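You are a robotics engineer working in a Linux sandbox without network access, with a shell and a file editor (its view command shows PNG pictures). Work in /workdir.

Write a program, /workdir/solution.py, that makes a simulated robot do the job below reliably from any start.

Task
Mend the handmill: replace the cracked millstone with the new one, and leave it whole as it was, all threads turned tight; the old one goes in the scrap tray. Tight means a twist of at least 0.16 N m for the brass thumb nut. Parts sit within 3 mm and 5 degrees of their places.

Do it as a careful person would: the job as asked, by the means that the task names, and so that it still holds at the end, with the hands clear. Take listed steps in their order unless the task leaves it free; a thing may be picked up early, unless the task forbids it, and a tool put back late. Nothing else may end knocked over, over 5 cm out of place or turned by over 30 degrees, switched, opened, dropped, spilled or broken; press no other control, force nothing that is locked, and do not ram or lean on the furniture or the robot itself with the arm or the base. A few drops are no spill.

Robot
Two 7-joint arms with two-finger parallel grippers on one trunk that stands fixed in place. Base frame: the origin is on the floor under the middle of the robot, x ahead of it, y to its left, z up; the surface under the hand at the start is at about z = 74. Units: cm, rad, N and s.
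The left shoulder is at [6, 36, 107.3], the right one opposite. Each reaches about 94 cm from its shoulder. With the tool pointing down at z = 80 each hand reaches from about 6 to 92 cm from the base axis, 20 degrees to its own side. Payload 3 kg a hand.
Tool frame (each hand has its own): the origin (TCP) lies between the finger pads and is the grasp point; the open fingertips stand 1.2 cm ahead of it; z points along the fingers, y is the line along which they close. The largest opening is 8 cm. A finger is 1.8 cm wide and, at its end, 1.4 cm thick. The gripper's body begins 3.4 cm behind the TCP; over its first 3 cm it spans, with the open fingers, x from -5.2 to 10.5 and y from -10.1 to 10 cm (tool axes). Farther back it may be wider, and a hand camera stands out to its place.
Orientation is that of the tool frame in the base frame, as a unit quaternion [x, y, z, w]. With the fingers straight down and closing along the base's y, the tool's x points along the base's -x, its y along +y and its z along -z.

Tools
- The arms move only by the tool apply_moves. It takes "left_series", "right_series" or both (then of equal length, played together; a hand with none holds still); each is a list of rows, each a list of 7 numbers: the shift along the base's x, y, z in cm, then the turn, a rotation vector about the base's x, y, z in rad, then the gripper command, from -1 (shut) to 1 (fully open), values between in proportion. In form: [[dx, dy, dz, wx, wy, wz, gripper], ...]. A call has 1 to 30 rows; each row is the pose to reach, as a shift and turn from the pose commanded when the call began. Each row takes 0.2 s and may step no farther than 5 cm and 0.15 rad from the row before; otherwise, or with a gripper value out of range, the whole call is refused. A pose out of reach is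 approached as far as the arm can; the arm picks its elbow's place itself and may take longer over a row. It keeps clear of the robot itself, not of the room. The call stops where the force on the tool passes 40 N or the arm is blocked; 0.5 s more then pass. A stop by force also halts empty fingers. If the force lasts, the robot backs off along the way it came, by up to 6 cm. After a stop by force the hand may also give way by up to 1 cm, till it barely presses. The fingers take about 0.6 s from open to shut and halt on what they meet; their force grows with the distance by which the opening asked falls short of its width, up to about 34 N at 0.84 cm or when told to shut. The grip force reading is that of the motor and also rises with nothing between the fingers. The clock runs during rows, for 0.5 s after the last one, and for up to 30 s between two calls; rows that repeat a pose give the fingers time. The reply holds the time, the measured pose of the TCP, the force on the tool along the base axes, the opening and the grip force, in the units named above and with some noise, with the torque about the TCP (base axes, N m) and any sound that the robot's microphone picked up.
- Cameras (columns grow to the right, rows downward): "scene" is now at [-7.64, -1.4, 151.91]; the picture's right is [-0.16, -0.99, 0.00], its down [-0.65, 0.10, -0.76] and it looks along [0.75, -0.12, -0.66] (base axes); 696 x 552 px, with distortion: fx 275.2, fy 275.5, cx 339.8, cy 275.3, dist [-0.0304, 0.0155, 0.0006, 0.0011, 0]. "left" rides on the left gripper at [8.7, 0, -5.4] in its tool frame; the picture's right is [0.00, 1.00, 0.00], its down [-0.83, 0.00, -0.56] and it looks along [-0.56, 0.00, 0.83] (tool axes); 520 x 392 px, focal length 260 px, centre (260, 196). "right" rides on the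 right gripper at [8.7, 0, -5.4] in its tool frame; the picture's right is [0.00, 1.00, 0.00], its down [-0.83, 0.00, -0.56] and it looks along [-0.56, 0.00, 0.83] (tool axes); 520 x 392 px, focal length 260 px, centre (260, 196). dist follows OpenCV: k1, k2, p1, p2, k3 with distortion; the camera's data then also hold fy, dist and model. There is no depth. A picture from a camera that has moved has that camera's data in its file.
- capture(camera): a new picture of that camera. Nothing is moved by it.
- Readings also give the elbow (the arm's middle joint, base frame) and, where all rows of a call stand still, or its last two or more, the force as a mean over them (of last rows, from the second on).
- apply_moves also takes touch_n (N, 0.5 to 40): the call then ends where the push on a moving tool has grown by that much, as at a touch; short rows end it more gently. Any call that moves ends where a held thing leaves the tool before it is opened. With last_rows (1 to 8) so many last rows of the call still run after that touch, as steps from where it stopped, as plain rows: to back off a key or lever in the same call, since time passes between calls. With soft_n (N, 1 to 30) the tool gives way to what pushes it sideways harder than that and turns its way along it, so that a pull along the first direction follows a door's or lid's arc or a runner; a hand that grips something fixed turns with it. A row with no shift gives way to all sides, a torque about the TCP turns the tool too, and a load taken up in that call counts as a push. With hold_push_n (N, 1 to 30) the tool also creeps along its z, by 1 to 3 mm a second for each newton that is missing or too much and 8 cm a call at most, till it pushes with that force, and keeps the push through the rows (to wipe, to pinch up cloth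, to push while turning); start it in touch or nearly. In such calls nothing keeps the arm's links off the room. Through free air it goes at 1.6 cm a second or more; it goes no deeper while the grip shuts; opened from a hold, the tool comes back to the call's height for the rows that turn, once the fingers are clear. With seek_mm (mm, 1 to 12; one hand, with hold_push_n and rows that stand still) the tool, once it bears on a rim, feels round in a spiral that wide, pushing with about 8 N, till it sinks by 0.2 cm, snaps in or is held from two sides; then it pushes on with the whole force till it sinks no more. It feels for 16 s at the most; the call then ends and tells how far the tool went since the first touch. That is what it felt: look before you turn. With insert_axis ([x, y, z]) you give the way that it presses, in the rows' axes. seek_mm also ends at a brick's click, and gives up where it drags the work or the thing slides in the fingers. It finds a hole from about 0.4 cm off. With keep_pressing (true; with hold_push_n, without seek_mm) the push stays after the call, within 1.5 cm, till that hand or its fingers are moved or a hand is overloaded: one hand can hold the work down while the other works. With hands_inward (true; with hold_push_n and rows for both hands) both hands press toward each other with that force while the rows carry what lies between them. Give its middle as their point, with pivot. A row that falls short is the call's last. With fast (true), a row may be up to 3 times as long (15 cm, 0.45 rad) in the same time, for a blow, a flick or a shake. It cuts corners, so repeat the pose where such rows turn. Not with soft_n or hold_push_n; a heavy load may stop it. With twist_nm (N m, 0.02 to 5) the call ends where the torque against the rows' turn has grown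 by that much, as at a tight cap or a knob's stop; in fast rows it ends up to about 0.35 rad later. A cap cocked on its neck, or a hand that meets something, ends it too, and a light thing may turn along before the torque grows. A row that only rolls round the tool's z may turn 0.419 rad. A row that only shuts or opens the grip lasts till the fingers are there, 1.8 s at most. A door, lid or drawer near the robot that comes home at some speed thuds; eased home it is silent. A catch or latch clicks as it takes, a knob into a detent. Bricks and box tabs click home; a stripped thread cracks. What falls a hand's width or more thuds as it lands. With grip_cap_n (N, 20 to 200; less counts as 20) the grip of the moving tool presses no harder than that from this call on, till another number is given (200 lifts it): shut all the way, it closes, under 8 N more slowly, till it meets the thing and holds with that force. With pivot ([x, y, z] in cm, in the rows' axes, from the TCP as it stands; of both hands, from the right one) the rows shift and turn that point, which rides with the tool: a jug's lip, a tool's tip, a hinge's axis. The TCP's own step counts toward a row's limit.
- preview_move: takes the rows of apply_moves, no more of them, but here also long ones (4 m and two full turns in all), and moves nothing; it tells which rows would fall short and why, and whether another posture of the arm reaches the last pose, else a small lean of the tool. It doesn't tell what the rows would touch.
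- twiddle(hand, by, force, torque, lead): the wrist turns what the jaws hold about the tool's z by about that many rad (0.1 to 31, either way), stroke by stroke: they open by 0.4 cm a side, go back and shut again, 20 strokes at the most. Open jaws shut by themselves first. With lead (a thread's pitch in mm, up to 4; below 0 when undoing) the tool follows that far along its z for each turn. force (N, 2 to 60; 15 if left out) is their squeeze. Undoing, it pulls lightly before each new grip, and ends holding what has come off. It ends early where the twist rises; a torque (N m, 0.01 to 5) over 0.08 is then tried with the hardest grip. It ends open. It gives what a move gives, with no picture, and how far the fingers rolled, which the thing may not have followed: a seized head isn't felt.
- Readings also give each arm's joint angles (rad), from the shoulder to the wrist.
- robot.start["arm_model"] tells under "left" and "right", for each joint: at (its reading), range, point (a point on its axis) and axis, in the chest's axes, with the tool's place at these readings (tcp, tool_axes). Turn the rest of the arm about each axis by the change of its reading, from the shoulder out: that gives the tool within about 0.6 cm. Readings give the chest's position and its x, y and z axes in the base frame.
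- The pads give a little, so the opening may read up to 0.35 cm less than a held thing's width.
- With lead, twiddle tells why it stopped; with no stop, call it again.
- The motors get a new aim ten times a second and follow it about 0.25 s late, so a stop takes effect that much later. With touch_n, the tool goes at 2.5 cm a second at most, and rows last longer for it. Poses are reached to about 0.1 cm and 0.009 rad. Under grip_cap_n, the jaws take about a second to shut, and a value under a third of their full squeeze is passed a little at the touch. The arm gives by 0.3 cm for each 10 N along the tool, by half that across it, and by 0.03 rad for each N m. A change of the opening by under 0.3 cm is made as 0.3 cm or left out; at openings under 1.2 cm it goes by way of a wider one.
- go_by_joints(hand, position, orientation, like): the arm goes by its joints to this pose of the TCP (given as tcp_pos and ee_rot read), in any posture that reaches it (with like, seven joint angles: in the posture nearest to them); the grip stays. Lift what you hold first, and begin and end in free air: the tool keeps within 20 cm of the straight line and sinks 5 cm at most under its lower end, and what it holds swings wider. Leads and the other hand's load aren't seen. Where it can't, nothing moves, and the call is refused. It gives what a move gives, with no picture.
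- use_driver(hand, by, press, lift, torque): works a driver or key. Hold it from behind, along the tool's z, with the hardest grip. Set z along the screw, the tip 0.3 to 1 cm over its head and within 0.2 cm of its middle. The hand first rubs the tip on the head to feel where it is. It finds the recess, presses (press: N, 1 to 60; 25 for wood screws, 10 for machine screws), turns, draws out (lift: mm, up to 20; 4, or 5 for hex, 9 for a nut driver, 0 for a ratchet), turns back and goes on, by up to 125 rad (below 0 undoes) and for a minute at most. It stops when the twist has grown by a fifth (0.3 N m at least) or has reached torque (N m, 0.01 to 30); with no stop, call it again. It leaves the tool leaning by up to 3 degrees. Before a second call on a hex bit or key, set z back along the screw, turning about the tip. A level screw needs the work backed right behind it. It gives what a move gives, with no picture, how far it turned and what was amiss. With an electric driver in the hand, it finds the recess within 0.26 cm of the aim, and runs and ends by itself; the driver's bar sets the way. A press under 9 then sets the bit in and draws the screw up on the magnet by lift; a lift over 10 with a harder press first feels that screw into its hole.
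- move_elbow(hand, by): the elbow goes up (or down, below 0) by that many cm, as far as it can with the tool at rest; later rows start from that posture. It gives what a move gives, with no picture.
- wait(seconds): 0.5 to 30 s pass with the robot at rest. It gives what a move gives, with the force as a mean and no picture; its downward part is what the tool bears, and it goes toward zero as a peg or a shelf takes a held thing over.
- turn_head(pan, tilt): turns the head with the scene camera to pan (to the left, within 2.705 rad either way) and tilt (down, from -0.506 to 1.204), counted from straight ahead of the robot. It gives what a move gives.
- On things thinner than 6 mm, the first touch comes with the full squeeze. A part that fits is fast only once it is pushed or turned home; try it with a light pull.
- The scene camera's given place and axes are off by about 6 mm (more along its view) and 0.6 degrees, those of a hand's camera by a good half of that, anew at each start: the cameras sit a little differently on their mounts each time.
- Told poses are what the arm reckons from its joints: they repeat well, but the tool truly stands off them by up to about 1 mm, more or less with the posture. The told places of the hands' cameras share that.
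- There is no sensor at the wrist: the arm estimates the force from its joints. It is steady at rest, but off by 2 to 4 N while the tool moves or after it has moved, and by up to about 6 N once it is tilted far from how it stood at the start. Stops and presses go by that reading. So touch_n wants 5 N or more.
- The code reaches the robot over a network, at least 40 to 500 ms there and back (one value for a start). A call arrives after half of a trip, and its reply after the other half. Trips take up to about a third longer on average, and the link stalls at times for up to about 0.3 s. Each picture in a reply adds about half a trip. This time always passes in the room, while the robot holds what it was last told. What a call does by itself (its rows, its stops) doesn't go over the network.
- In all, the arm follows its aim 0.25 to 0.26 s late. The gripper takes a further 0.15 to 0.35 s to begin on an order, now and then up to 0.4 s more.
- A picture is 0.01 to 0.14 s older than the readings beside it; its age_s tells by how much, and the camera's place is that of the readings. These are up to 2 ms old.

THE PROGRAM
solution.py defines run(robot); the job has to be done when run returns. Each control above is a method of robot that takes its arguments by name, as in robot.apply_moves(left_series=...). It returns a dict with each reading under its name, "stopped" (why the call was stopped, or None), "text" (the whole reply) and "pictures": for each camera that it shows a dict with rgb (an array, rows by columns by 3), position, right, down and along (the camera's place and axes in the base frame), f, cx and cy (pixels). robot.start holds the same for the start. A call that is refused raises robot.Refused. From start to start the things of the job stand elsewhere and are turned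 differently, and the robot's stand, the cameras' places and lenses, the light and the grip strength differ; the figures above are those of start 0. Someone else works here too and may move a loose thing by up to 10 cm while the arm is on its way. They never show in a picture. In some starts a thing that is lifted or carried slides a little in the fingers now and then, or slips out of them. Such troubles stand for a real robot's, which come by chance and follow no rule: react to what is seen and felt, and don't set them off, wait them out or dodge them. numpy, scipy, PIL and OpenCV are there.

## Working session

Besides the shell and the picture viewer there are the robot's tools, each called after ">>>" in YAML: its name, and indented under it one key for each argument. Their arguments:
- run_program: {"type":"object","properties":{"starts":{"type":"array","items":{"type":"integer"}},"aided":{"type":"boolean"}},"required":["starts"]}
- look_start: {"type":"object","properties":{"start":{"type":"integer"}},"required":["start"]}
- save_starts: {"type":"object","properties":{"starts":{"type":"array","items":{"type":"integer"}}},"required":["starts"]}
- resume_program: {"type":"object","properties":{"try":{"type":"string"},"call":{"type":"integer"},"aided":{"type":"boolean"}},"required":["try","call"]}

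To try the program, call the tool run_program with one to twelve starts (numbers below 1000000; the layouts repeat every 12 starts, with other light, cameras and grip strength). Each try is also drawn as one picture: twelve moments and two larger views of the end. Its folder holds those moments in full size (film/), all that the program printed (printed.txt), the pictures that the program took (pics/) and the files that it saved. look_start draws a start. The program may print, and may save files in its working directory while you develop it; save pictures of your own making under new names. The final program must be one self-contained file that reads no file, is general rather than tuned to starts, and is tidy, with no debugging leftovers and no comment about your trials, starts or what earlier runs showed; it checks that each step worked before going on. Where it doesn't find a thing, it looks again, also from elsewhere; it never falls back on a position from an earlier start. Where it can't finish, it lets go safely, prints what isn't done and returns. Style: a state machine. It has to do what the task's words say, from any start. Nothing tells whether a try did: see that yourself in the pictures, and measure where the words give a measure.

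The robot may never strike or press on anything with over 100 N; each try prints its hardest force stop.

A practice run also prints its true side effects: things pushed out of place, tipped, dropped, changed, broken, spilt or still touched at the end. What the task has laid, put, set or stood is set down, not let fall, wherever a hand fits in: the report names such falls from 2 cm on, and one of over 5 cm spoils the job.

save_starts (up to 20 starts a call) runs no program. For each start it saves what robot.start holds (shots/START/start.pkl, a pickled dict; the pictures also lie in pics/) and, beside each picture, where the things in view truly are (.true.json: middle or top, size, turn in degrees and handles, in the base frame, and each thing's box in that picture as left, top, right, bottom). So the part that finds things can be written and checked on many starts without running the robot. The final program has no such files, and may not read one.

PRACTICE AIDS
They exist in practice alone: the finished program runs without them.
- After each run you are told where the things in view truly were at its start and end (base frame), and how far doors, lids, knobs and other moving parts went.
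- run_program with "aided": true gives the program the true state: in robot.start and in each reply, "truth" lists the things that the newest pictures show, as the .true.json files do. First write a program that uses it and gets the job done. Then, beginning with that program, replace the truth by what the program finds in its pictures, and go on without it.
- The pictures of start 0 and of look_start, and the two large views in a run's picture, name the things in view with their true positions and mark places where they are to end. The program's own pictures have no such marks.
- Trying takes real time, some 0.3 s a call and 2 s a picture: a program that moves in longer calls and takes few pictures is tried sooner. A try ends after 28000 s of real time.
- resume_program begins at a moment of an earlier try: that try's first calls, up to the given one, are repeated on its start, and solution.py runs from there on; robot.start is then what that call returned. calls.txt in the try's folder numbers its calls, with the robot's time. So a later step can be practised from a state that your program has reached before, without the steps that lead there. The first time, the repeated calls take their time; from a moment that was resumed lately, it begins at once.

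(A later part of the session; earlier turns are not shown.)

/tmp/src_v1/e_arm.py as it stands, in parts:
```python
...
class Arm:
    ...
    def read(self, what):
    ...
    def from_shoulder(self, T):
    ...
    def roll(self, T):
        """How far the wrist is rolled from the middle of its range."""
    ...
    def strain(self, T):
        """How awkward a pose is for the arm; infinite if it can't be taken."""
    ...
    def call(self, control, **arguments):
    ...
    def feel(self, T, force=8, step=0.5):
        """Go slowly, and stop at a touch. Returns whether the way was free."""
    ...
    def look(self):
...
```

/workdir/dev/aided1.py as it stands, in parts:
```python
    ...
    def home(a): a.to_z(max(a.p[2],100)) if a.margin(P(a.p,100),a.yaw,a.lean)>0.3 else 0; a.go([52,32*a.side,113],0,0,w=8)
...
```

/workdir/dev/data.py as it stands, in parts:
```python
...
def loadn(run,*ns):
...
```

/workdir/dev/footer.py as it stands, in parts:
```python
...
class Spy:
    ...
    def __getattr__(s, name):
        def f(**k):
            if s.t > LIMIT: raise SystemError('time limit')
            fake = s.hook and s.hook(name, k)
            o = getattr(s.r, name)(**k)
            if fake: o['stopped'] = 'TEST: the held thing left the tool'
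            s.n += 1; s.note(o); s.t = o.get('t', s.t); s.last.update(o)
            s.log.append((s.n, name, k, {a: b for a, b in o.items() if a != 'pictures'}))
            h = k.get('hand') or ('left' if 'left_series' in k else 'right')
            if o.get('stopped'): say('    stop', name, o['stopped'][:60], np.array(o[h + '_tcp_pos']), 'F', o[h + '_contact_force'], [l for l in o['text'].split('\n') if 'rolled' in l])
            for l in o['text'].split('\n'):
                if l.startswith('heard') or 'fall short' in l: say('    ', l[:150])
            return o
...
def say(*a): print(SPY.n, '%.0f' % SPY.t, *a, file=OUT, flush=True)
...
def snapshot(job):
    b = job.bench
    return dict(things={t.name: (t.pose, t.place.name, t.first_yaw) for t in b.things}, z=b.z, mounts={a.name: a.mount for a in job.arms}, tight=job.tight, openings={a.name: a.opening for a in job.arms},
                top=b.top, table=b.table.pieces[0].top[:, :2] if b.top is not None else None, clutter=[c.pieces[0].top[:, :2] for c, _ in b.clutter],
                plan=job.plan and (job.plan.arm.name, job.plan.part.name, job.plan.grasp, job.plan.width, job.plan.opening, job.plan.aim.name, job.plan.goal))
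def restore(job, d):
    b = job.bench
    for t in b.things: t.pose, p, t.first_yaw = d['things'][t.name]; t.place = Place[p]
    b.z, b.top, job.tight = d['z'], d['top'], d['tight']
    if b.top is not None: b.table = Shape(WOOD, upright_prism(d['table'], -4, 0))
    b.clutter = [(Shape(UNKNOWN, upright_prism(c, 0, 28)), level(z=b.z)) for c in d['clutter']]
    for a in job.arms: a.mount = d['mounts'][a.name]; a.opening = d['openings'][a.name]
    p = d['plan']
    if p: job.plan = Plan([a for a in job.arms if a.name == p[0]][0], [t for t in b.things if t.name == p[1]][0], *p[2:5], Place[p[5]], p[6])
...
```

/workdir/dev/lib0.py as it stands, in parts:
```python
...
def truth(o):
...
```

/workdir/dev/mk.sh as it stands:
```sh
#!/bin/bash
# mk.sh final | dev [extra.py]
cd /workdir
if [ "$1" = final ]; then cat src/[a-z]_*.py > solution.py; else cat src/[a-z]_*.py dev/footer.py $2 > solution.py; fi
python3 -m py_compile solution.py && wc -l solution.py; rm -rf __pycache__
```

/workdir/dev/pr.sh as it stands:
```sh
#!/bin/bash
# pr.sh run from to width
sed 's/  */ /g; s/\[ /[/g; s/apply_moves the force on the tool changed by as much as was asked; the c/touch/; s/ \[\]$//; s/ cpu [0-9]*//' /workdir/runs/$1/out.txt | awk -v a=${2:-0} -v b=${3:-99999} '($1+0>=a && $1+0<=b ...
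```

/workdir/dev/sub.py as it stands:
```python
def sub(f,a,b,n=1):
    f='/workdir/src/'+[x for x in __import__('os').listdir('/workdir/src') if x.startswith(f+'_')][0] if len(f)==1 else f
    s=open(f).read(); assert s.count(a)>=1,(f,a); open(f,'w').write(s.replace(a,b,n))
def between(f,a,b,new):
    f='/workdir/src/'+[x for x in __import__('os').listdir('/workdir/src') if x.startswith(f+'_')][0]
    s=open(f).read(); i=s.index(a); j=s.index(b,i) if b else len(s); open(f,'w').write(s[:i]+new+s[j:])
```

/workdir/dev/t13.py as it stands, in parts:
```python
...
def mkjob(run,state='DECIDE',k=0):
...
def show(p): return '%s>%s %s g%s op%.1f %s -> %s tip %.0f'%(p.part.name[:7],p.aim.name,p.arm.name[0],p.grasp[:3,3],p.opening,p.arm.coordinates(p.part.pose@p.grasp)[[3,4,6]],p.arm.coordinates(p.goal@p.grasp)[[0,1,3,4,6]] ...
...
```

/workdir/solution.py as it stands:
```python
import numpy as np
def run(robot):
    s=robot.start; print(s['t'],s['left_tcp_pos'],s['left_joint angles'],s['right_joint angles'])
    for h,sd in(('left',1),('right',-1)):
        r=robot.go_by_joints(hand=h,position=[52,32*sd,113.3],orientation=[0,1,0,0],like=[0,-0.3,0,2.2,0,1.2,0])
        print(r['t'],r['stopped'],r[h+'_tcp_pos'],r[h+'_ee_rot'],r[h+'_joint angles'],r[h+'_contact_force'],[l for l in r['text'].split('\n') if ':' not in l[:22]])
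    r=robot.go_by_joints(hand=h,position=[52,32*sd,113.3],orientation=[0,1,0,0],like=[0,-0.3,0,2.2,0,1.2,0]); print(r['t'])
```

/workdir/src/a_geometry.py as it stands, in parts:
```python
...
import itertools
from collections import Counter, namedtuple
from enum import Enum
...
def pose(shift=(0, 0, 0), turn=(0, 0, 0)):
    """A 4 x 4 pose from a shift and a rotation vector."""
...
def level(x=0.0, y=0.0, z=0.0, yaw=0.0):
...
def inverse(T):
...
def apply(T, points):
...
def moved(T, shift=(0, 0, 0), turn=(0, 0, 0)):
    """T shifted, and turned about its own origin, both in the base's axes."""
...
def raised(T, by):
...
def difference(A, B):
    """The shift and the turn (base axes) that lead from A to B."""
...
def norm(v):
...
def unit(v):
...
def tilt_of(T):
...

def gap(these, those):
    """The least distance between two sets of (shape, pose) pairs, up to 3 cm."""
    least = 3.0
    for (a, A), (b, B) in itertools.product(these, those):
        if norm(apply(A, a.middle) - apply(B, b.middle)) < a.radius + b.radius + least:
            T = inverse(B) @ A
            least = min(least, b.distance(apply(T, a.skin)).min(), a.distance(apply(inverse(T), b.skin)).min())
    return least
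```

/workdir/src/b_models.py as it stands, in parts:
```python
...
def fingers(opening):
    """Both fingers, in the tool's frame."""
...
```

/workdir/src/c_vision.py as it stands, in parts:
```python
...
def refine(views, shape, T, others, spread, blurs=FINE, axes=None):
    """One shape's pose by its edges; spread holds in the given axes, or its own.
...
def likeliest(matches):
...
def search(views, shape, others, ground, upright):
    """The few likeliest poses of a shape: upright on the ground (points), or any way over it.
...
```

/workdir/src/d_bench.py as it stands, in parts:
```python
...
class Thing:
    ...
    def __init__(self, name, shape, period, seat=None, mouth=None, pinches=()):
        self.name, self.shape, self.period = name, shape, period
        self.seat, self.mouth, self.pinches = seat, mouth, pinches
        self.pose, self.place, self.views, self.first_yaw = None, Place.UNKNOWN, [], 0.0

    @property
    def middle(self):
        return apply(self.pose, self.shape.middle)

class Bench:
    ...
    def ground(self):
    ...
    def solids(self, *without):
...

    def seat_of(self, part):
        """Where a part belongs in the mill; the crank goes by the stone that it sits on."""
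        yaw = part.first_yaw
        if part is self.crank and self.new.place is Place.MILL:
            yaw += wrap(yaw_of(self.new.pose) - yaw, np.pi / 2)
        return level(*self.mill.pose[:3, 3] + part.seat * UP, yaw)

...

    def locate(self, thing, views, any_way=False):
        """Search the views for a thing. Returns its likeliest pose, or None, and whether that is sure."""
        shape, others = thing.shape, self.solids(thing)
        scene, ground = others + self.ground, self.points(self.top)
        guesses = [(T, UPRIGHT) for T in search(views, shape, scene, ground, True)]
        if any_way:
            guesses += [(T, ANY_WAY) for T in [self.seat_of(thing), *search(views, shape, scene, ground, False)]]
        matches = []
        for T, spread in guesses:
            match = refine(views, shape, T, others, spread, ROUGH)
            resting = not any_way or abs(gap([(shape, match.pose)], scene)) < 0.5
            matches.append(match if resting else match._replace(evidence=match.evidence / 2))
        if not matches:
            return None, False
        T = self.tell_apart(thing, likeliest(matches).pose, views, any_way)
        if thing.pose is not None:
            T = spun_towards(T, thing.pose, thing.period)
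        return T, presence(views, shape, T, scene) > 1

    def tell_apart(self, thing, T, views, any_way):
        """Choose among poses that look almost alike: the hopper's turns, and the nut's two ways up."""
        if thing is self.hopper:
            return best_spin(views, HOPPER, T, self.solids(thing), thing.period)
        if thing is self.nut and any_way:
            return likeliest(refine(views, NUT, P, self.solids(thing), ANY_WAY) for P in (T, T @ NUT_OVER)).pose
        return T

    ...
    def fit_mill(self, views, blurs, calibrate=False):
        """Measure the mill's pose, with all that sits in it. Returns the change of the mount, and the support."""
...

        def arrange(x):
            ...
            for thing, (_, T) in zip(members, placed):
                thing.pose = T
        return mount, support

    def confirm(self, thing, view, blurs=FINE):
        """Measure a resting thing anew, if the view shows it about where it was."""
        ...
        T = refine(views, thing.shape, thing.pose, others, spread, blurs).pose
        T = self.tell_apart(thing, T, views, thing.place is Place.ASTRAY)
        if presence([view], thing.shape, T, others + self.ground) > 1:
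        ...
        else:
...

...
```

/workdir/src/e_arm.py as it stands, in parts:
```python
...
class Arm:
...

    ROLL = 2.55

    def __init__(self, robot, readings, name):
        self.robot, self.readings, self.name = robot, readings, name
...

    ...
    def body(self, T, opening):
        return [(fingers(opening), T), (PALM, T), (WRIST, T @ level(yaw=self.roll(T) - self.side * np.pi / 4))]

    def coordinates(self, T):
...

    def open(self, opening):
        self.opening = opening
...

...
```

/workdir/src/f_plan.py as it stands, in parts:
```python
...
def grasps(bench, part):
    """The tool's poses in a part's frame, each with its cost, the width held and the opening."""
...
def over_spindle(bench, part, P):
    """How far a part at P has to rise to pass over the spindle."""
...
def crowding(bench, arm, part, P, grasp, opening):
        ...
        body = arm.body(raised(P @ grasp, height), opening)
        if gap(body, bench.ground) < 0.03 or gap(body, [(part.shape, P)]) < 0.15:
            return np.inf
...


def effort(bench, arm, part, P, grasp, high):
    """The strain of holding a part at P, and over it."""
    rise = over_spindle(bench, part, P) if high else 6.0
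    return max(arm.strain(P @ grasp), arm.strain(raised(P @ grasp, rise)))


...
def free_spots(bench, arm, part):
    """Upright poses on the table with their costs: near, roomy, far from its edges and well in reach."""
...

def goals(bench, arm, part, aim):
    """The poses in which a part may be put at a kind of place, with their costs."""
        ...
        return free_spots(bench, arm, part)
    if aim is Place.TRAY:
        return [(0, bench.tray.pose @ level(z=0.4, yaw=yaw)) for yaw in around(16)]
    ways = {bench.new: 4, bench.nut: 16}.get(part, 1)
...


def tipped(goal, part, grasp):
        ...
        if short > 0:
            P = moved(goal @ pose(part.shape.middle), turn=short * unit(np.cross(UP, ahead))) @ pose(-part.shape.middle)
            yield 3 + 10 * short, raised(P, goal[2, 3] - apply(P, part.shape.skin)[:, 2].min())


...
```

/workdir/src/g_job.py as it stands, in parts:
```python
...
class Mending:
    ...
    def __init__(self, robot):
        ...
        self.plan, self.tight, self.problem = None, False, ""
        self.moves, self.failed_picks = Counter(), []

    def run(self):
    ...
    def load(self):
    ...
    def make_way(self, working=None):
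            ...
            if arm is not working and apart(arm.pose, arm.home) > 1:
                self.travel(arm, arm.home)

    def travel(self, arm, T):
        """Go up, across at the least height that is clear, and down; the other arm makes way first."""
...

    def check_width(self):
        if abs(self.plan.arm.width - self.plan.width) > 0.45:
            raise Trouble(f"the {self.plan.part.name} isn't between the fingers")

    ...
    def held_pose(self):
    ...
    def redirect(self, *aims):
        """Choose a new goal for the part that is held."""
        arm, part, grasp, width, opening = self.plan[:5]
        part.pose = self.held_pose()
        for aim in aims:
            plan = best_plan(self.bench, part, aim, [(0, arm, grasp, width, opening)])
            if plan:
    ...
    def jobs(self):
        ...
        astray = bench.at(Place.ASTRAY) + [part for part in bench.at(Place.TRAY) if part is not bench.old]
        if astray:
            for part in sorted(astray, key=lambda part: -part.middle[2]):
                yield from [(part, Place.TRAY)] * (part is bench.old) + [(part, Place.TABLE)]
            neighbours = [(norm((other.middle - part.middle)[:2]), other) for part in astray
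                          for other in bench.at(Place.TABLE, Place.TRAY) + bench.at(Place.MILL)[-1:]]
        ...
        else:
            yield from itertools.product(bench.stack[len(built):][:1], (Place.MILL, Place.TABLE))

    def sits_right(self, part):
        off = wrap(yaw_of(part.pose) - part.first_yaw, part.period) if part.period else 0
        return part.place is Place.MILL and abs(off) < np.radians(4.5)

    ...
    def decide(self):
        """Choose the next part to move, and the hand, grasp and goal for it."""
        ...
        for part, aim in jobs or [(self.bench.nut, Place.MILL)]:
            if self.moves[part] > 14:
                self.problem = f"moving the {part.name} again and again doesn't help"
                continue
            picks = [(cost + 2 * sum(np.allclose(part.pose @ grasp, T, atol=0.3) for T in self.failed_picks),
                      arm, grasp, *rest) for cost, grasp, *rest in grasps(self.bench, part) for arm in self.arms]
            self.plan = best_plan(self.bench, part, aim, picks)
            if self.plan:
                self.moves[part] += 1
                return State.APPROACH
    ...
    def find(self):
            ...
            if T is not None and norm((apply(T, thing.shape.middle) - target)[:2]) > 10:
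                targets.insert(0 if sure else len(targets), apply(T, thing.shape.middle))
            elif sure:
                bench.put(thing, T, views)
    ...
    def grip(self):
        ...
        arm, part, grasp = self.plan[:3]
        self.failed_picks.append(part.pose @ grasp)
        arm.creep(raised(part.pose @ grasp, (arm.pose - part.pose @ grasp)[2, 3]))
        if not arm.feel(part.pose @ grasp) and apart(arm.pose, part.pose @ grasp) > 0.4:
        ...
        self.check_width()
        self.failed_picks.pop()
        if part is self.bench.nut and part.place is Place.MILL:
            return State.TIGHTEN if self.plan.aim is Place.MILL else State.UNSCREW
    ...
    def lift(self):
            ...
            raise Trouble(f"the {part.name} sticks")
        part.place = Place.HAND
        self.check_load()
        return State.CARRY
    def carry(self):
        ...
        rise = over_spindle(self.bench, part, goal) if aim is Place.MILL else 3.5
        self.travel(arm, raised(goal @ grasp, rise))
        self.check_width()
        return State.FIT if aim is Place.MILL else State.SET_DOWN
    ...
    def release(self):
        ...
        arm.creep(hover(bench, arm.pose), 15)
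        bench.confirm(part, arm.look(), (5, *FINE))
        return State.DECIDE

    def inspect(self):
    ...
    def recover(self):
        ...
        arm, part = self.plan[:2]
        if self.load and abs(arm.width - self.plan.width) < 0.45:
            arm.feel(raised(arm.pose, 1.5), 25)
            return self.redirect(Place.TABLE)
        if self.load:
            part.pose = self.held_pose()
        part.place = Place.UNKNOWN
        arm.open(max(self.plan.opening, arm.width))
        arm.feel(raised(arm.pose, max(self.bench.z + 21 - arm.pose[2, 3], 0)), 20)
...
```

```bash
cd /workdir; cat > /tmp/e.py <<'E'
exec(open('dev/sub.py').read())
# posture
sub('e','''    ROLL = 2.55
''','''    ROLL = 2.55
    ELBOW_UP = [0.0, -0.3, 0.0, 2.2, 0.0, 1.2, 0.0]
''')
sub('e','''    def open(self, opening):''','''    def straighten(self):
        """At home, bring the elbow back up from wherever it has drifted."""
        self.call("go_by_joints", hand=self.name, position=self.home[:3, 3].tolist(),
                  orientation=Rotation.from_matrix(self.home[:3, :3]).as_quat().tolist(), like=self.ELBOW_UP)

    def open(self, opening):''')
sub('g','''                self.travel(arm, arm.home)
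''','''                self.travel(arm, arm.home)
                arm.straighten()
''')
# wrist
sub('e','''        return [(fingers(opening), T), (PALM, T), (WRIST, T @ level(yaw=self.roll(T) - self.side * np.pi / 4))]
''','''        """The hand and the wrist; the more the tool points outward, the less sure is the wrist's side."""
        yaw, outward = self.roll(T) - self.side * np.pi / 4, unit(self.from_shoulder(T)[:2]) @ T[:2, 2]
        doubts = (-outward, outward) if outward > 0.2 else (0,)
        return [(fingers(opening), T), (PALM, T)] + [(WRIST, T @ level(yaw=yaw + 1.3 * doubt)) for doubt in doubts]
''')
# setbacks, fallen
sub('d','''        self.pose, self.place, self.views, self.first_yaw = None, Place.UNKNOWN, [], 0.0
''','''        self.pose, self.place, self.views, self.first_yaw = None, Place.UNKNOWN, [], 0.0
        self.moves = 0
        self.fallen = False  # it has left the fingers, and hasn't been set down properly since
        self.setbacks = []  # how the tool stood when something went wrong with it
''')
sub('f','''    """The strain of holding a part at P, and over it."""
    rise = over_spindle(bench, part, P) if high else 6.0
    return max(arm.strain(P @ grasp), arm.strain(raised(P @ grasp, rise)))
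''','''    """The strain of holding a part at P, and over it; more for a way that has gone wrong before."""
    T, rise = P @ grasp, over_spindle(bench, part, P) if high else 6.0
    setbacks = sum(np.allclose(T[:3, :3], S[:3, :3], atol=0.25) for S in part.setbacks)
    return max(arm.strain(T), arm.strain(raised(T, rise))) + 1.5 * setbacks
''')
sub('g','''        self.moves, self.failed_picks = Counter(), []
''','')
sub('a','from collections import Counter, namedtuple','from collections import namedtuple')
sub('g','self.moves[part] > 14','part.moves > 14')
sub('g','self.moves[part] += 1','part.moves += 1')
sub('g','''            picks = [(cost + 2 * sum(np.allclose(part.pose @ grasp, T, atol=0.3) for T in self.failed_picks),
                      arm, grasp, *rest) for cost, grasp, *rest in grasps(self.bench, part) for arm in self.arms]
''','''            picks = [(cost, arm, *rest) for cost, *rest in grasps(self.bench, part) for arm in self.arms]
''')
sub('g','''        self.failed_picks.append(part.pose @ grasp)
''','')
sub('g','''        self.failed_picks.pop()
''','')
sub('g','''        if self.load and abs(arm.width - self.plan.width) < 0.45:
            arm.feel(raised(arm.pose, 1.5), 25)
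            return self.redirect(Place.TABLE)
        if self.load:
            part.pose = self.held_pose()
        part.place = Place.UNKNOWN
''','''        if self.load and not self.holds():
            part.pose, part.fallen = self.held_pose(), True
        else:
            part.setbacks.append(arm.pose)
            if self.load:
                arm.feel(raised(arm.pose, 1.5), 25)
                return self.redirect(Place.TABLE)
        part.place = Place.UNKNOWN
''')
sub('g','''    def check_width(self):
        if abs(self.plan.arm.width - self.plan.width) > 0.45:
''','''    def holds(self):
        return abs(self.plan.arm.width - self.plan.width) < 0.45

    def check_width(self):
        if not self.holds():
''')
sub('g','''        bench.confirm(part, arm.look(), (5, *FINE))
        return State.DECIDE
''','''        if bench.confirm(part, arm.look(), (5, *FINE)) and tilt_of(self.plan.goal) < 0.8:
            part.fallen, part.setbacks = False, []
        return State.DECIDE
''')
sub('d','T = self.tell_apart(thing, T, views, thing.place is Place.ASTRAY)','T = self.tell_apart(thing, T, views, thing.place is Place.ASTRAY or thing.fallen and len(views) > 1)')
sub('g','''        return part.place is Place.MILL and abs(off) < np.radians(4.5)''','''        return part.place is Place.MILL and abs(off) < np.radians(4.5) and not part.fallen''')
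sub('g','''        else:
            yield from itertools.product(bench.stack''','''        else:
            yield from [(bench.old, Place.TRAY)] * bench.old.fallen
            yield from itertools.product(bench.stack''')
# held leeway
sub('f','''    least = 3.0
    for height in''','''    least, leeway = 3.0, 0.5 if part.place is Place.HAND else 0
    for height in''')
sub('f','if gap(body, bench.ground) < 0.03 or gap(body, [(part.shape, P)]) < 0.15:','if gap(body, bench.ground) + leeway < 0.03 or gap(body, [(part.shape, P)]) + leeway < 0.15:')
sub('g','''        arm, part, grasp, width, opening = self.plan[:5]
''','''        arm, part, grasp, width = self.plan[:4]
''')
sub('g','[(0, arm, grasp, width, opening)])','[(0, arm, grasp, width, width + 0.9)])')
# earlier guess
sub('d','''            guesses += [(T, ANY_WAY) for T in [self.seat_of(thing), *search(views, shape, scene, ground, False)]]
''','''            tumbled = search(views, shape, scene, ground, False)
            guesses += [(T, ANY_WAY) for T in (thing.pose, self.seat_of(thing), *tumbled)]
''')
sub('g','''                targets.insert(0 if sure else len(targets), apply(T, thing.shape.middle))
''','''                thing.pose = T
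                targets.insert(0 if sure else len(targets), thing.middle)
''')
# pouring
sub('f','''    if aim is Place.TRAY:
        return [(0, bench.tray''','''    if aim is Place.ASTRAY:
        return [pouring(bench, *spot) for spot in free_spots(bench, arm, part)]
    if aim is Place.TRAY:
        return [(0, bench.tray''')
sub('f','''def goals(bench''','''def lying(goal, shape, turn):
    """An upright pose turned about the shape's middle, so that its lowest point stays on the ground."""
    P = moved(goal @ pose(shape.middle), turn=turn) @ pose(-shape.middle)
    return raised(P, goal[2, 3] - apply(P, shape.skin)[:, 2].min())


def pouring(bench, cost, goal):
    """The hopper laid over at a spot so that the nut slides out of it, if possible not towards the robot."""
    side = unit((apply(goal @ inverse(bench.hopper.pose), bench.nut.middle) - goal[:3, 3]) * (1, 1, 0))
    return cost + 3 * max(-side[0], 0), lying(goal, HOPPER, 1.7 * np.cross(UP, side))


def goals(bench''')
sub('f','''            P = moved(goal @ pose(part.shape.middle), turn=short * unit(np.cross(UP, ahead))) @ pose(-part.shape.middle)
            yield 3 + 10 * short, raised(P, goal[2, 3] - apply(P, part.shape.skin)[:, 2].min())
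''','''            yield 3 + 10 * short, lying(goal, part.shape, short * unit(np.cross(UP, ahead)))
''')
sub('g','''            neighbours = [(norm(''','''            if bench.nut_in_hopper():
                yield bench.hopper, Place.ASTRAY
            neighbours = [(norm(''')
sub('d','''    def locate(self''','''    def nut_in_hopper(self):
        x, y, z = apply(inverse(self.hopper.pose), self.nut.middle)
        return self.nut.place is Place.ASTRAY and np.hypot(x, y) < 3.9 and 1.5 < z < 5.5

    def locate(self''')
sub('g','''        part.place = Place.HAND
''','''        if part is bench.hopper and bench.nut_in_hopper():
            bench.nut.place, bench.nut.pose = Place.UNKNOWN, self.plan.goal
        part.place = Place.HAND
''')
E
python3 /tmp/e.py
python3 - <<'E'
s=open('/workdir/dev/footer.py').read()
s=s.replace("or 'fall short' in l: say('    ', l[:150])","or 'approached as far' in l: say('    ', l.replace('out of reach, approached as far as the arm can', 'fall short')[:150])")
s=s.replace("(t.pose, t.place.name, t.first_yaw)","(t.pose, t.place.name, t.first_yaw, t.fallen)").replace("t.pose, p, t.first_yaw = d['things'][t.name]; t.place","t.pose, p, t.first_yaw, t.fallen = (*d['things'][t.name], False)[:4]; t.place")
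open('/workdir/dev/footer.py','w').write(s)
E
cat > dev/res.sh <<'E'
#!/bin/bash
# res.sh run call [extra.py]: build a solution.py that goes on from the first state logged at that call
cat > /tmp/res.py <<F
$(cat ${3:-/dev/null})
_experiment = experiment
def experiment(job):
    n, st, snap = [s for s in pickle.load(open('/workdir/runs/$1/states.pkl', 'rb')) if s[0] == $2][0]
    restore(job, snap); job.survey = lambda: State[st]; _experiment(job)
F
/workdir/dev/mk.sh dev /tmp/res.py
E
chmod +x dev/res.sh; dev/pr.sh 013_start8 68 81 150; cat dev/t13.py dev/t14.py | cut -c1-220; cat dev/drops.py
```

```text
0 0 SURVEY
69 150 held [-0.03 -0.1 1.29] w 3.12 sup 0.66 [72.96 0.04 93.12] yaw 140.3 tilt 0.5 | err(0) [-0.04 0.04 0.02] yaw -0.0 tt 0
69 150 CARRY
69 150 TEST DROP thumb nut [74.14 3.61 93.56]
70 152 stop apply_moves TEST: the held thing left the tool [74.94 6.18 93.56] F [-0.8, 0.8, 1.7]
70 152 !! Trouble('a part slipped from the fingers')
70 152 RECOVER
72 155 DECIDE
72 155 FIND
79 165 locate thumb nut True sup 0.52 ag 1.38 [74.53 0.61 86.23] yaw 85.4 tilt 88.9 | err(0) [-0.07 0.11 -0.07] yaw -0.0 tt 90
79 165 DECIDE
81 178 plan thumb nut TABLE None
Traceback (most recent call last):
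 File "solution.py", line 1518, in run
 job = Mending(SPY); experiment(job); job.run()
 ~~~~~~~^^
 File "solution.py", line 1017, in run
 state = getattr(self, state.name.lower())()
 File "solution.py", line 1476, in g
 try: r = f(*a, **k)
 ~^^^^^^^^^
 File "solution.py", line 1224, in approach
 arm.open(self.plan.opening)
 ~~~~~~~~^^^^^^^^^^^^^^^^^^^
 File "solution.py", line 833, in open
 self.send([((0, 0, 0), (0, 0, 0))])
 ~~~~~~~~~^^^^^^^^^^^^^^^^^^^^^^^^^^
 File "solution.py", line 791, in send
 return self.call("apply_moves", **self.series(steps), **options)["stopped"]
 ~~~~~~~~~^^^^^^^^^^^^^^^^^^^^^^^^^^^^^^^^^^^^^^^^^^^^^^^^
 File "solution.py", line 780, in call
 reply = getattr(self.robot, control)(**arguments)
 File "solution.py", line 1452, in f
 if s.t > LIMIT: raise SystemError('time limit')
 ^^^^^^^^^^^^^^^^^^^^^^^^^^^^^^^
SystemError: time limit
exec(open('/workdir/dev/data.py').read())
class FakeRobot:
    start=pickle.load(open('/workdir/shots/0/start.pkl','rb')); n=0
    def preview_move(s,**k): assert len(list(k.values())[0])<=30; FakeRobot.n+=1; return {'text':''}
def mkjob(run,state='DECIDE',k=0):
    job=Mending(FakeRobot()); job.make_way=lambda *a:None
    job.bench=snapbench([s for n,name,s in pickle.load(open(f'/workdir/runs/{run}/states.pkl','rb')) if name==state][k]); return job
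def show(p): return '%s>%s %s g%s op%.1f %s -> %s tip %.0f'%(p.part.name[:7],p.aim.name,p.arm.name[0],p.grasp[:3,3],p.opening,p.arm.coordinates(p.part.pose@p.grasp)[[3,4,6]],p.arm.coordinates(p.goal@p.grasp)[[0,1,3,4,6]]
if __name__=='__main__':
  for i in sys.argv[1:]:
    job=mkjob('011_start'+i); b=job.bench; out=[]
    for _ in range(10):
        t0=time.time(); FakeRobot.n=0; st=job.decide(); p=job.plan
        if st is not State.APPROACH: break
        c=p.arm.coordinates(p.goal@p.grasp)
        out.append('%s>%s %s(%.0f,%.0f) l%.0f %.0fs/%d'%(p.part.name[:5],p.aim.name[:2],p.arm.name[0],c[0],c[1],np.degrees(norm(c[3:6])),time.time()-t0,FakeRobot.n)); b.put(p.part,p.goal,[]); job.tight=True
    print(i,st.name,' '.join(out))
__name__='x'
exec(open('/workdir/dev/t13.py').read())
def rest(part,x,y,R,z=74):
    P=pose((x,y,0),R.as_rotvec())@pose(-part.shape.middle); return raised(P,z-apply(P,part.shape.skin)[:,2].min())
E=lambda s,*a:Rotation.from_euler(s,a,degrees=True)
CASES=[('nut',E('xz',178,40)),('nut',E('xz',90,70)),('hopper',E('xz',157,20)),('hopper',E('zxz',30,63,100)),('crank',E('yz',151,50)),('crank',E('xz',-112.6,10)),('old',E('xz',179,10)),('nut',None)]
for name,R in [CASES[int(i)] for i in sys.argv[1:]]:
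    job=mkjob('011_start2'); b=job.bench; part=getattr(b,name)
    if R is None:
        b,vs=loadn('010_start7',95,97,99); job.bench=b; part=b.nut; T,s=b.locate(part,vs,True); print(apply(T,NUT.middle),np.degrees(tilt_of(T)),s); b.put(part,T,[])
    else: b.put(part,rest(part,72,42,R),[])
    t0=time.time(); FakeRobot.n=0; st=job.decide()
    print(name,'%.0f'%np.degrees(tilt_of(part.pose)),st.name,job.plan and show(job.plan),'%.0fs/%d'%(time.time()-t0,FakeRobot.n),flush=True)
def experiment(job):
    rng = np.random.default_rng([SEED, int(abs(SPY.start['left_tcp_pos'][0]) * 100), int(SPY.start['pictures']['scene']['rgb'][::7, ::7].sum())])
    st = dict(n=0, at=None, gone=0, key=None)
    def hook(name, k):
        if name != 'apply_moves' or LAST.get('state') != 'CARRY' or not job.load: return
        arm, part = job.plan[:2]
        if st['key'] != len(STATES):
            st['key'] = len(STATES); st['gone'] = 0
            d = (job.plan.goal @ job.plan.grasp - arm.pose)[:3, 3]
            st['at'] = rng.uniform(0, 0.95 * (norm(d[:2]) + abs(d[2]))) if rng.random() < P.get(part.name, P0) and st['n'] < MOST else None
            if st['at'] is not None and part.name == 'thumb nut' and norm((arm.pose - job.bench.mill.pose)[:2, 3]) < 1 and rng.random() < NEARMILL: st['at'] = rng.uniform(0, 7)
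        if st['at'] is None: return
        rows = k[arm.name + '_series']; prev = np.zeros(3)
        for i, r in enumerate(rows):
            st['gone'] += norm(np.array(r[:3]) - prev); prev = np.array(r[:3])
            if st['gone'] >= st['at']:
                del rows[i + 4:]
                for q in rows[i:]: q[6] = min(1.0, (job.plan.width + 0.9) / 4 - 1)
                st['at'] = None; st['n'] += 1; say('  TEST DROP', part.name, arm.pose[:3, 3] + prev)
                return True
    SPY.hook = hook
```

```bash
cd /workdir; (python3 dev/t13.py 0 7 10 | cut -c1-330 &  python3 dev/t14.py 0 1 2 3 4 5 7 | cut -c1-200; wait); dev/res.sh 013_start8 72
```

```text
0 INSPECT thumb>TA l(70,14) l0 4s/2 hoppe>TA r(74,-50) l0 4s/2 crank>TA r(81,-44) l0 2s/1 crack>TR r(73,-29) l36 1s/1 new s>MI l(72,-5) l36 0s/1 crank>MI r(73,-13) l0 0s/1 hoppe>MI r(73,-5) l0 1s/2 thumb>MI l(73,-5) l0 0s/1
7 INSPECT thumb>TA l(80,38) l0 2s/1 hoppe>TA l(78,52) l0 4s/2 crank>TA r(79,-40) l18 2s/1 crack>TR r(73,-24) l36 1s/1 new s>MI l(77,5) l36 1s/1 crank>MI r(78,-3) l0 0s/1 hoppe>MI l(78,5) l0 1s/2 thumb>MI l(78,5) l0 0s/1
10 INSPECT thumb>TA l(78,18) l0 2s/1 hoppe>TA l(80,34) l0 4s/1 crank>TA r(79,-42) l0 3s/1 crack>TR r(71,-27) l36 1s/1 new s>MI l(72,0) l36 1s/1 crank>MI r(73,-8) l0 0s/1 hoppe>MI l(73,0) l0 1s/2 thumb>MI l(73,0) l0 0s/1
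nut 178 APPROACH thumb n>TABLE l g[-0.05  0.11  0.08] op5.5 [ 0.87  0.26 -1.26] -> [73.34 36.34 -0.22 -0.43 -0.48] tip 98 28s/6
nut 90 APPROACH thumb n>TABLE l g[0.   0.52 1.52] op5.5 [ 0.11  0.3  -3.49] -> [77.9  29.72  0.89 -0.32 -1.92] tip 18 11s/3
hopper 157 APPROACH hopper>TABLE l g[0.   0.55 0.1 ] op6.7 [ 1.1   0.4  -1.22] -> [79.03 32.66 -0.45 -0.16 -1.22] tip 62 36s/5
hopper 63 APPROACH hopper>TABLE l g[0.  0.  5.4] op2.7 [ 0.08  0.18 -2.9 ] -> [76.   36.    0.28 -0.9  -2.84] tip 0 5s/2
crank 151 APPROACH crank>TABLE l g[-0.52  0.    0.48] op8.0 [-0.57  0.48 -2.27] -> [70.37 39.04 -0.8  -0.96  2.44] tip 36 9s/6
crank 113 APPROACH crank>TABLE l g[ 8.   -0.55  6.2 ] op4.4 [-0.39 -0.07 -1.4 ] -> [69.07 36.88 -1.23 -0.22  1.75] tip 18 5s/2
[76.69 12.43 76.87] 60.62505263500116 True
nut 61 APPROACH hopper>TABLE l g[0.  0.  5.4] op2.7 [ 0.    0.   -1.17] -> [80.   40.   -0.   -0.   -1.17] tip 0 10s/1
1570 solution.py
```

>>> resume_program:
  try: "013_start8"
  call: 72
  aided: true

```text
start 8: the program ran to its end; ended at 1256 s after 488 calls; force stops 0; side effects: none; picture: runs/015_start8/film.png
truly, at the start (base frame, cm): new millstone middle [67.9, 21.0, 76.2], turned 11.0 degrees; wooden handmill crank middle [73.0, -3.0, 84.9], turned -90.0 degrees; tin handmill hopper middle [73.0, 0.0, 85.8], turned -90.0 degrees; brass thumb nut middle [73.0, 0.0, 89.7], turned -90.0 degrees; cracked millstone middle [73.0, 0.0, 81.2], turned -90.0 degrees; scrap top [67.1, -24.6, 74.4], turned -82.0 degrees; scrap tray middle [67.1, -24.6, 75.3], turned -82.0 degrees
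truly, at the end (base frame, cm): new millstone middle [67.9, 21.0, 76.2], turned 11.0 degrees; wooden handmill crank middle [73.0, -3.0, 84.9], turned -90.0 degrees; tin handmill hopper middle [74.1, 43.9, 77.0], turned -2.0 degrees; brass thumb nut middle [73.4, 45.5, 77.5], turned -155.0 degrees; cracked millstone middle [73.0, 0.0, 81.2], turned -90.0 degrees; scrap top [67.1, -24.6, 74.4], turned -82.0 degrees; scrap tray middle [67.1, -24.6, 75.3], turned -82.0 degrees
Not finished, because moving the hopper again and again doesn't help: the new stone isn't in the mill; the hopper isn't in the mill; the thumb nut isn't in the mill; the cracked stone isn't in the tray; the nut hasn't been tightened.
```

```bash
cd /workdir; dev/pr.sh 015_start8 0 130 175 | grep -E "plan|locate|!!|False" | head -24
```

```text
7 165 locate thumb nut True sup 0.55 ag 1.43 [74.56 0.6 86.19] yaw 85.4 tilt 90.5 | err(0) [-0.04 0.1 -0.11] yaw -0.0 tt 90
10 180 plan thumb nut TABLE None
10 180 plan hopper ASTRAY None
14 180 plan hopper TABLE left pick [72.94 0.02 88.73 0. 0. -2.75] put [80. 34. 79.94 -0. -0. -1.18] g [0. -0. 5.95] op 4.2 tip 0 cpu_ 41
39 263 locate thumb nut True sup 0.52 ag 1.40 [79.38 35.2 77.38] yaw -179.9 tilt 84.8 | err(0) [-0.12 -0. -0.12] yaw -0.0 tt 90
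42 276 plan thumb nut TABLE None
42 276 plan hopper ASTRAY None
44 276 plan hopper TABLE left pick [80.11 33.67 79.94 -0. -0. -1.18] put [82. 26. 79.94 -0. -0. -1.18] g [0. -0. 5.95] op 4.2 tip 0 cpu_ 59
69 326 locate thumb nut True sup 0.53 ag 1.43 [81.34 27.45 77.4 ] yaw -180.0 tilt 86.1 | err(0) [-0.06 -0.05 -0.1 ] yaw 0.0 tt 90
72 339 plan thumb nut TABLE None
72 339 plan hopper ASTRAY None
74 339 plan hopper TABLE left pick [82.07 25.96 79.95 -0. -0. -1.17] put [76. 38. 79.94 -0. -0. -1.17] g [0. -0. 5.95] op 4.2 tip 0 cpu_ 76
98 389 locate thumb nut True sup 0.45 ag 1.27 [75.23 39.42 77.36] yaw -179.8 tilt 85.5 | err(0) [-0.07 -0.08 -0.14] yaw -0.0 tt 90
101 402 plan thumb nut TABLE None
101 402 plan hopper ASTRAY None
103 402 plan hopper TABLE left pick [76.01 37.97 79.94 -0. -0. -1.18] put [80. 30. 79.94 -0. -0. -1.18] g [0. -0. 5.95] op 4.2 tip 0 cpu_ 95
127 452 locate thumb nut True sup 0.51 ag 1.37 [79.2 31.55 77.36] yaw -180.0 tilt 90.8 | err(0) [-0.1 0.05 -0.14] yaw -0.0 tt 90
130 466 plan thumb nut TABLE None
130 466 plan hopper ASTRAY None
```

```bash
cd /workdir; cat > /tmp/e.py <<'E'
exec(open('dev/sub.py').read())
between('f','def pouring(','def goals(','''def pouring(bench, spots):
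    """The hopper laid over so that the nut slides out of it: far over, and not towards the robot, if that can be."""
    for (cost, goal), tilt in itertools.product(spots, (2.1, 1.8, 1.2)):
        side = unit((apply(goal @ inverse(bench.hopper.pose), bench.nut.middle) - goal[:3, 3]) * (1, 1, 0))
        if tilt > tilt_of(bench.hopper.pose) + 0.4:
            yield cost + 3 * max(-side[0], 0) + 3 * (2.1 - tilt), lying(goal, HOPPER, tilt * np.cross(UP, side))


''')
sub('f','return [pouring(bench, *spot) for spot in free_spots(bench, arm, part)]','return list(pouring(bench, free_spots(bench, arm, part)))')
E
python3 /tmp/e.py; cat > /tmp/t.py <<'E'
__name__='x'
exec(open('/workdir/dev/t13.py').read())
job=mkjob('015_start8',k=1); b=job.bench
for i in range(2):
    t0=time.time(); print(job.decide(),show(job.plan),time.time()-t0)
    rel=inverse(b.hopper.pose)@b.nut.pose; b.put(b.hopper,job.plan.goal,[]); b.put(b.nut,job.plan.goal@rel,[])
E
python3 /tmp/t.py
```

```text
State.APPROACH hopper>ASTRAY l g[-0.    0.    5.95] op4.2 [0.  0.  0.4] -> [79.08 36.59 -1.13 -0.4   1.97] tip 69 26.57728934288025
State.APPROACH hopper>TABLE l g[-0.17  0.41  5.72] op4.2 [-0.26 -0.04 -1.2 ] -> [79.59 25.83  0.36 -0.87 -2.75] tip 0 5.157068490982056
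```

```bash
cd /workdir; cat > /tmp/e.py <<'E'
exec(open('dev/sub.py').read())
sub('g','''            if bench.nut_in_hopper():
                yield bench.hopper, Place.ASTRAY
''','')
sub('g','''        if astray:
''','''        if bench.nut_in_hopper():
            yield from ((bench.nut, Place.TABLE), (bench.hopper, Place.ASTRAY))
        if astray:
''')
E
python3 /tmp/e.py; python3 /tmp/t.py; echo "LIMIT=620" > /tmp/lim.py; dev/res.sh 013_start8 72 /tmp/lim.py
```

```text
State.APPROACH hopper>ASTRAY l g[-0.    0.    5.95] op4.2 [0.  0.  0.4] -> [79.08 36.59 -1.13 -0.4   1.97] tip 69 24.34549045562744
State.APPROACH hopper>ASTRAY l g[0.  0.  0.1] op6.7 [ 0.33  0.18 -1.22] -> [77.34 25.06 -0.02  0.23 -2.81] tip 103 14.78465461730957
1572 solution.py
```

>>> resume_program:
  try: "013_start8"
  call: 72
  aided: true

```text
start 8: the program ran to its end; ended at 620 s after 210 calls; force stops 0; side effects: pw runner is still touched; picture: runs/016_start8/film.png
truly, at the start (base frame, cm): new millstone middle [67.9, 21.0, 76.2], turned 11.0 degrees; wooden handmill crank middle [73.0, -3.0, 84.9], turned -90.0 degrees; tin handmill hopper middle [73.0, 0.0, 85.8], turned -90.0 degrees; brass thumb nut middle [73.0, 0.0, 89.7], turned -90.0 degrees; cracked millstone middle [73.0, 0.0, 81.2], turned -90.0 degrees; scrap top [67.1, -24.6, 74.4], turned -82.0 degrees; scrap tray middle [67.1, -24.6, 75.3], turned -82.0 degrees
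truly, at the end (base frame, cm): new millstone middle [67.9, 21.0, 76.2], turned 11.0 degrees; wooden handmill crank middle [79.9, -19.9, 77.7], turned -89.0 degrees; tin handmill hopper middle [80.1, 32.0, 77.0], turned 177.0 degrees; brass thumb nut middle [73.9, 44.5, 74.8], turned 18.0 degrees; cracked millstone middle [67.0, -24.7, 76.6], turned -127.0 degrees; scrap top [67.1, -24.6, 74.4], turned -82.0 degrees; scrap tray middle [67.1, -24.6, 75.3], turned -82.0 degrees
^^^^^^^^^^^^^^^^^^^^^^^
  File "solution.py", line 823, in move
    stopped = self.send([difference(way[i], P) for P in way[i + 1:i + 22]], **options)
  File "solution.py", line 807, in send
    return self.call("apply_moves", **self.series(steps), **options)["stopped"]
           ~~~~~~~~~^^^^^^^^^^^^^^^^^^^^^^^^^^^^^^^^^^^^^^^^^^^^^^^^
  File "solution.py", line 796, in call
    reply = getattr(self.robot, control)(**arguments)
  File "solution.py", line 1498, in f
    if s.t > LIMIT: raise SystemError('time limit')
                    ^^^^^^^^^^^^^^^^^^^^^^^^^^^^^^^
SystemError: time limit
```

```bash
cd /workdir; dev/pr.sh 016_start8 0 999 175 | grep -E "plan |locate|!!|False|heard|short" | head -24
```

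```text
7 165 locate thumb nut True sup 0.58 ag 1.50 [74.55 0.56 86.21] yaw 85.4 tilt 89.5 | err(0) [-0.05 0.06 -0.09] yaw 0.0 tt 90
10 179 plan thumb nut TABLE None
14 179 plan hopper ASTRAY left pick [72.94 0.02 88.73 0. 0. 0.4 ] put [79.13 36.61 78.39 -1.14 -0.38 1.97] g [-0. 0. 5.95] op 4.2 tip 69 cpu_ 31
25 233 heard: thud
32 246 confirm hopper False UNKNOWN sup 0.10 ag 0.40 [80.9 31.38 79.23] yaw -179.8 tilt 0.0 | err(0) [0.8 -2.62 2.23] yaw -9.8 tt 63
40 261 locate hopper True sup 0.51 ag 1.37 [80.04 34.03 76.94] yaw 178.7 tilt 64.1 | err(0) [-0.06 0.03 -0.06] yaw -11.3 tt 63
47 280 locate thumb nut True sup 0.75 ag 1.93 [75.13 45.47 74.24] yaw -175.5 tilt 6.8 | err(0) [-0.07 0.07 -0.56] yaw -0.0 tt 180
54 299 locate thumb nut True sup 0.77 ag 1.98 [75.03 45.44 74.27] yaw -175.4 tilt 9.3 | err(0) [-0.17 0.04 -0.53] yaw -0.0 tt 180
59 311 plan hopper TABLE left pick [79.37 36.08 77.99 -0.18 -0.01 -1.23] put [80. 32. 79.39 -0.88 -0.34 1.94] g [0. 0. 5.4] op 2.7 tip 0 cpu_ 52
83 358 plan thumb nut TABLE left pick [75.28 45.4 75.79 0.03 0.16 -0.7 ] put [74. 42. 76.39 -0. -0. -0.7 ] g [0. -0. 2.4] op 5.5 tip 0 cpu_ 56
91 369 plan thumb nut TABLE left pick [75.12 45.42 75.92 -0.03 -0.49 -0.07] put [74.21 43.16 75.74 -0.94 0.17 1.39] g [0.17 0. -0.32] op 5.5 tip 90 cpu_ 62
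100 384 plan thumb nut TABLE left pick [75.05 45.78 75.68 -0.32 -0.05 -1.46] put [73.88 42.85 76.34 -0.94 -0.13 1.71] g [0.12 0.3 -0.15] op 5.5 tip 108 cpu_ 72
120 431 confirm thumb nut False UNKNOWN sup 0.10 ag 0.32 [73.92 42.78 76.83] yaw 30.2 tilt 0.0 | err(0) [0.02 -1.72 2.03] yaw -0.0 tt 0
127 445 locate thumb nut True sup 0.72 ag 1.87 [73.75 44.6 74.8 ] yaw 30.2 tilt 7.0 | err(0) [-0.15 0.1 -0. ] yaw -0.0 tt 0
131 456 plan thumb nut TABLE left pick [73.76 44.47 75.84 0.12 0.01 -0.65] put [74. 42. 75.89 -0. -0. -0.65] g [-0. 0. 1.9] op 5.5 tip 0 cpu_ 80
140 474 !! Trouble('a part slipped from the fingers')
150 494 locate thumb nut True sup 0.74 ag 1.90 [73.81 44.47 74.62] yaw 32.2 tilt 3.2 | err(0) [-0.09 -0.03 -0.18] yaw -0.0 tt 0
154 506 plan crank TABLE right pick [72.98 -7.97 87.36 0. -0. 0. ] put [80.01 -25.05 80.19 0. -0. 0. ] g [8. 0. 6.2] op 4.4 tip 0 cpu_ 85
176 549 plan cracked stone TRAY left pick [72.51 -0.1 82.97 0. -0.63 -3.14] put [66.42 -24.2 78.35 -0.37 -0.5 -3.78] g [-0. -0.62 3.95] op 7.0 tip 0 cpu_ 87
192 584 locate crank True sup 0.74 ag 1.75 [79.85 -19.84 77.73] yaw -89.3 tilt 0.0 | err(0) [-0.05 0.06 0.03] yaw -0.3 tt 0
201 604 plan new stone MILL left pick [67.92 20.5 77.95 0.62 0.12 -1.37] put [72.32 0.02 82.93 0. -0.63 -3.14] g [0. 0.62 3.95] op 7.0 tip 0 cpu_ 90
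210 620 !! SystemError('time limit')
```

```bash
cd /workdir; cat > /tmp/e.py <<'E'
exec(open('dev/sub.py').read())
sub('d','''            return likeliest(refine(views, NUT, P, self.solids(thing), ANY_WAY) for P in (T, T @ NUT_OVER)).pose
''','''            ways, spread, middle = (T, T @ NUT_OVER), ANY_WAY, apply(T, NUT.middle)
            height = self.height_of(middle, thing)
            if abs(T[2, 2]) > 0.97 and 0.1 < height < 1.6:
                flat = level(*middle - height * UP)
                ways, spread = (flat, lying(flat, NUT, (np.pi, 0, 0))), UPRIGHT
            return likeliest(refine(views, NUT, P, self.solids(thing), spread, ROUGH) for P in ways).pose
''')
sub('d','''    def seat_of(self''','''    def height_of(self, point, *without):
        """How far a point is over whatever lies under it."""
        return min(30 * shape.hit(apply(inverse(T), point), -30 * T[2:3, :3])[0][0]
                   for shape, T in self.solids(*without) + self.ground)

    def seat_of(self''')
s=open('src/f_plan.py').read(); i=s.index('def lying('); j=s.index('def pouring('); f=s[i:j]
sub('f',f,''); sub('a','def gap(',f+'def gap(')
sub('g','''        self.travel(arm, raised(goal @ grasp, rise))
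''','''        T = raised(goal @ grasp, rise)
        if aim is Place.ASTRAY:  # what is to be poured out is tilted only when it is low over the table
            self.travel(arm, moved(arm.pose, difference(arm.pose, raised(T, 1))[0]))
        self.travel(arm, T)
''')
E
python3 /tmp/e.py; cat > /tmp/t.py <<'E'
exec(open('/workdir/dev/data.py').read())
for run,n in (('016_start8',47),('016_start8',54),('016_start8',127),('016_start8',150),('013_start11',307),('013_start11',314),('013_start11',345),('013_start11',82),('013_start11',370)):
    b,vs=loadn(run,n-4,n-2,n); T,s=b.locate(b.nut,vs,True); print(run,n,apply(T,NUT.middle),'%.0f'%np.degrees(tilt_of(T)),s, vs[0].truth.get('brass thumb nut',{}).get('tilt'))
E
python3 /tmp/t.py
```

```text
016_start8 47 [75.11 45.45 74.83] 180 True 180
016_start8 54 [75.1  45.43 74.82] 180 True 180
016_start8 127 [73.75 44.56 74.83] 0 True 0
016_start8 150 [73.74 44.5  74.82] 0 True 0
013_start11 307 [71.61 21.9  74.85] 180 True None
013_start11 314 [71.62 21.91 74.84] 180 True None
013_start11 345 [74.94 26.68 74.84] 0 True 0
013_start11 82 [70.77 21.35 74.85] 0 True 0
013_start11 370 [82.53 34.07 75.49] 88 True 90
```

```bash
cd /workdir; rm -rf runs/00[1-6]_*/pics runs/01[01]_*/pics; dev/mk.sh dev
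```

```text
1580 solution.py
```

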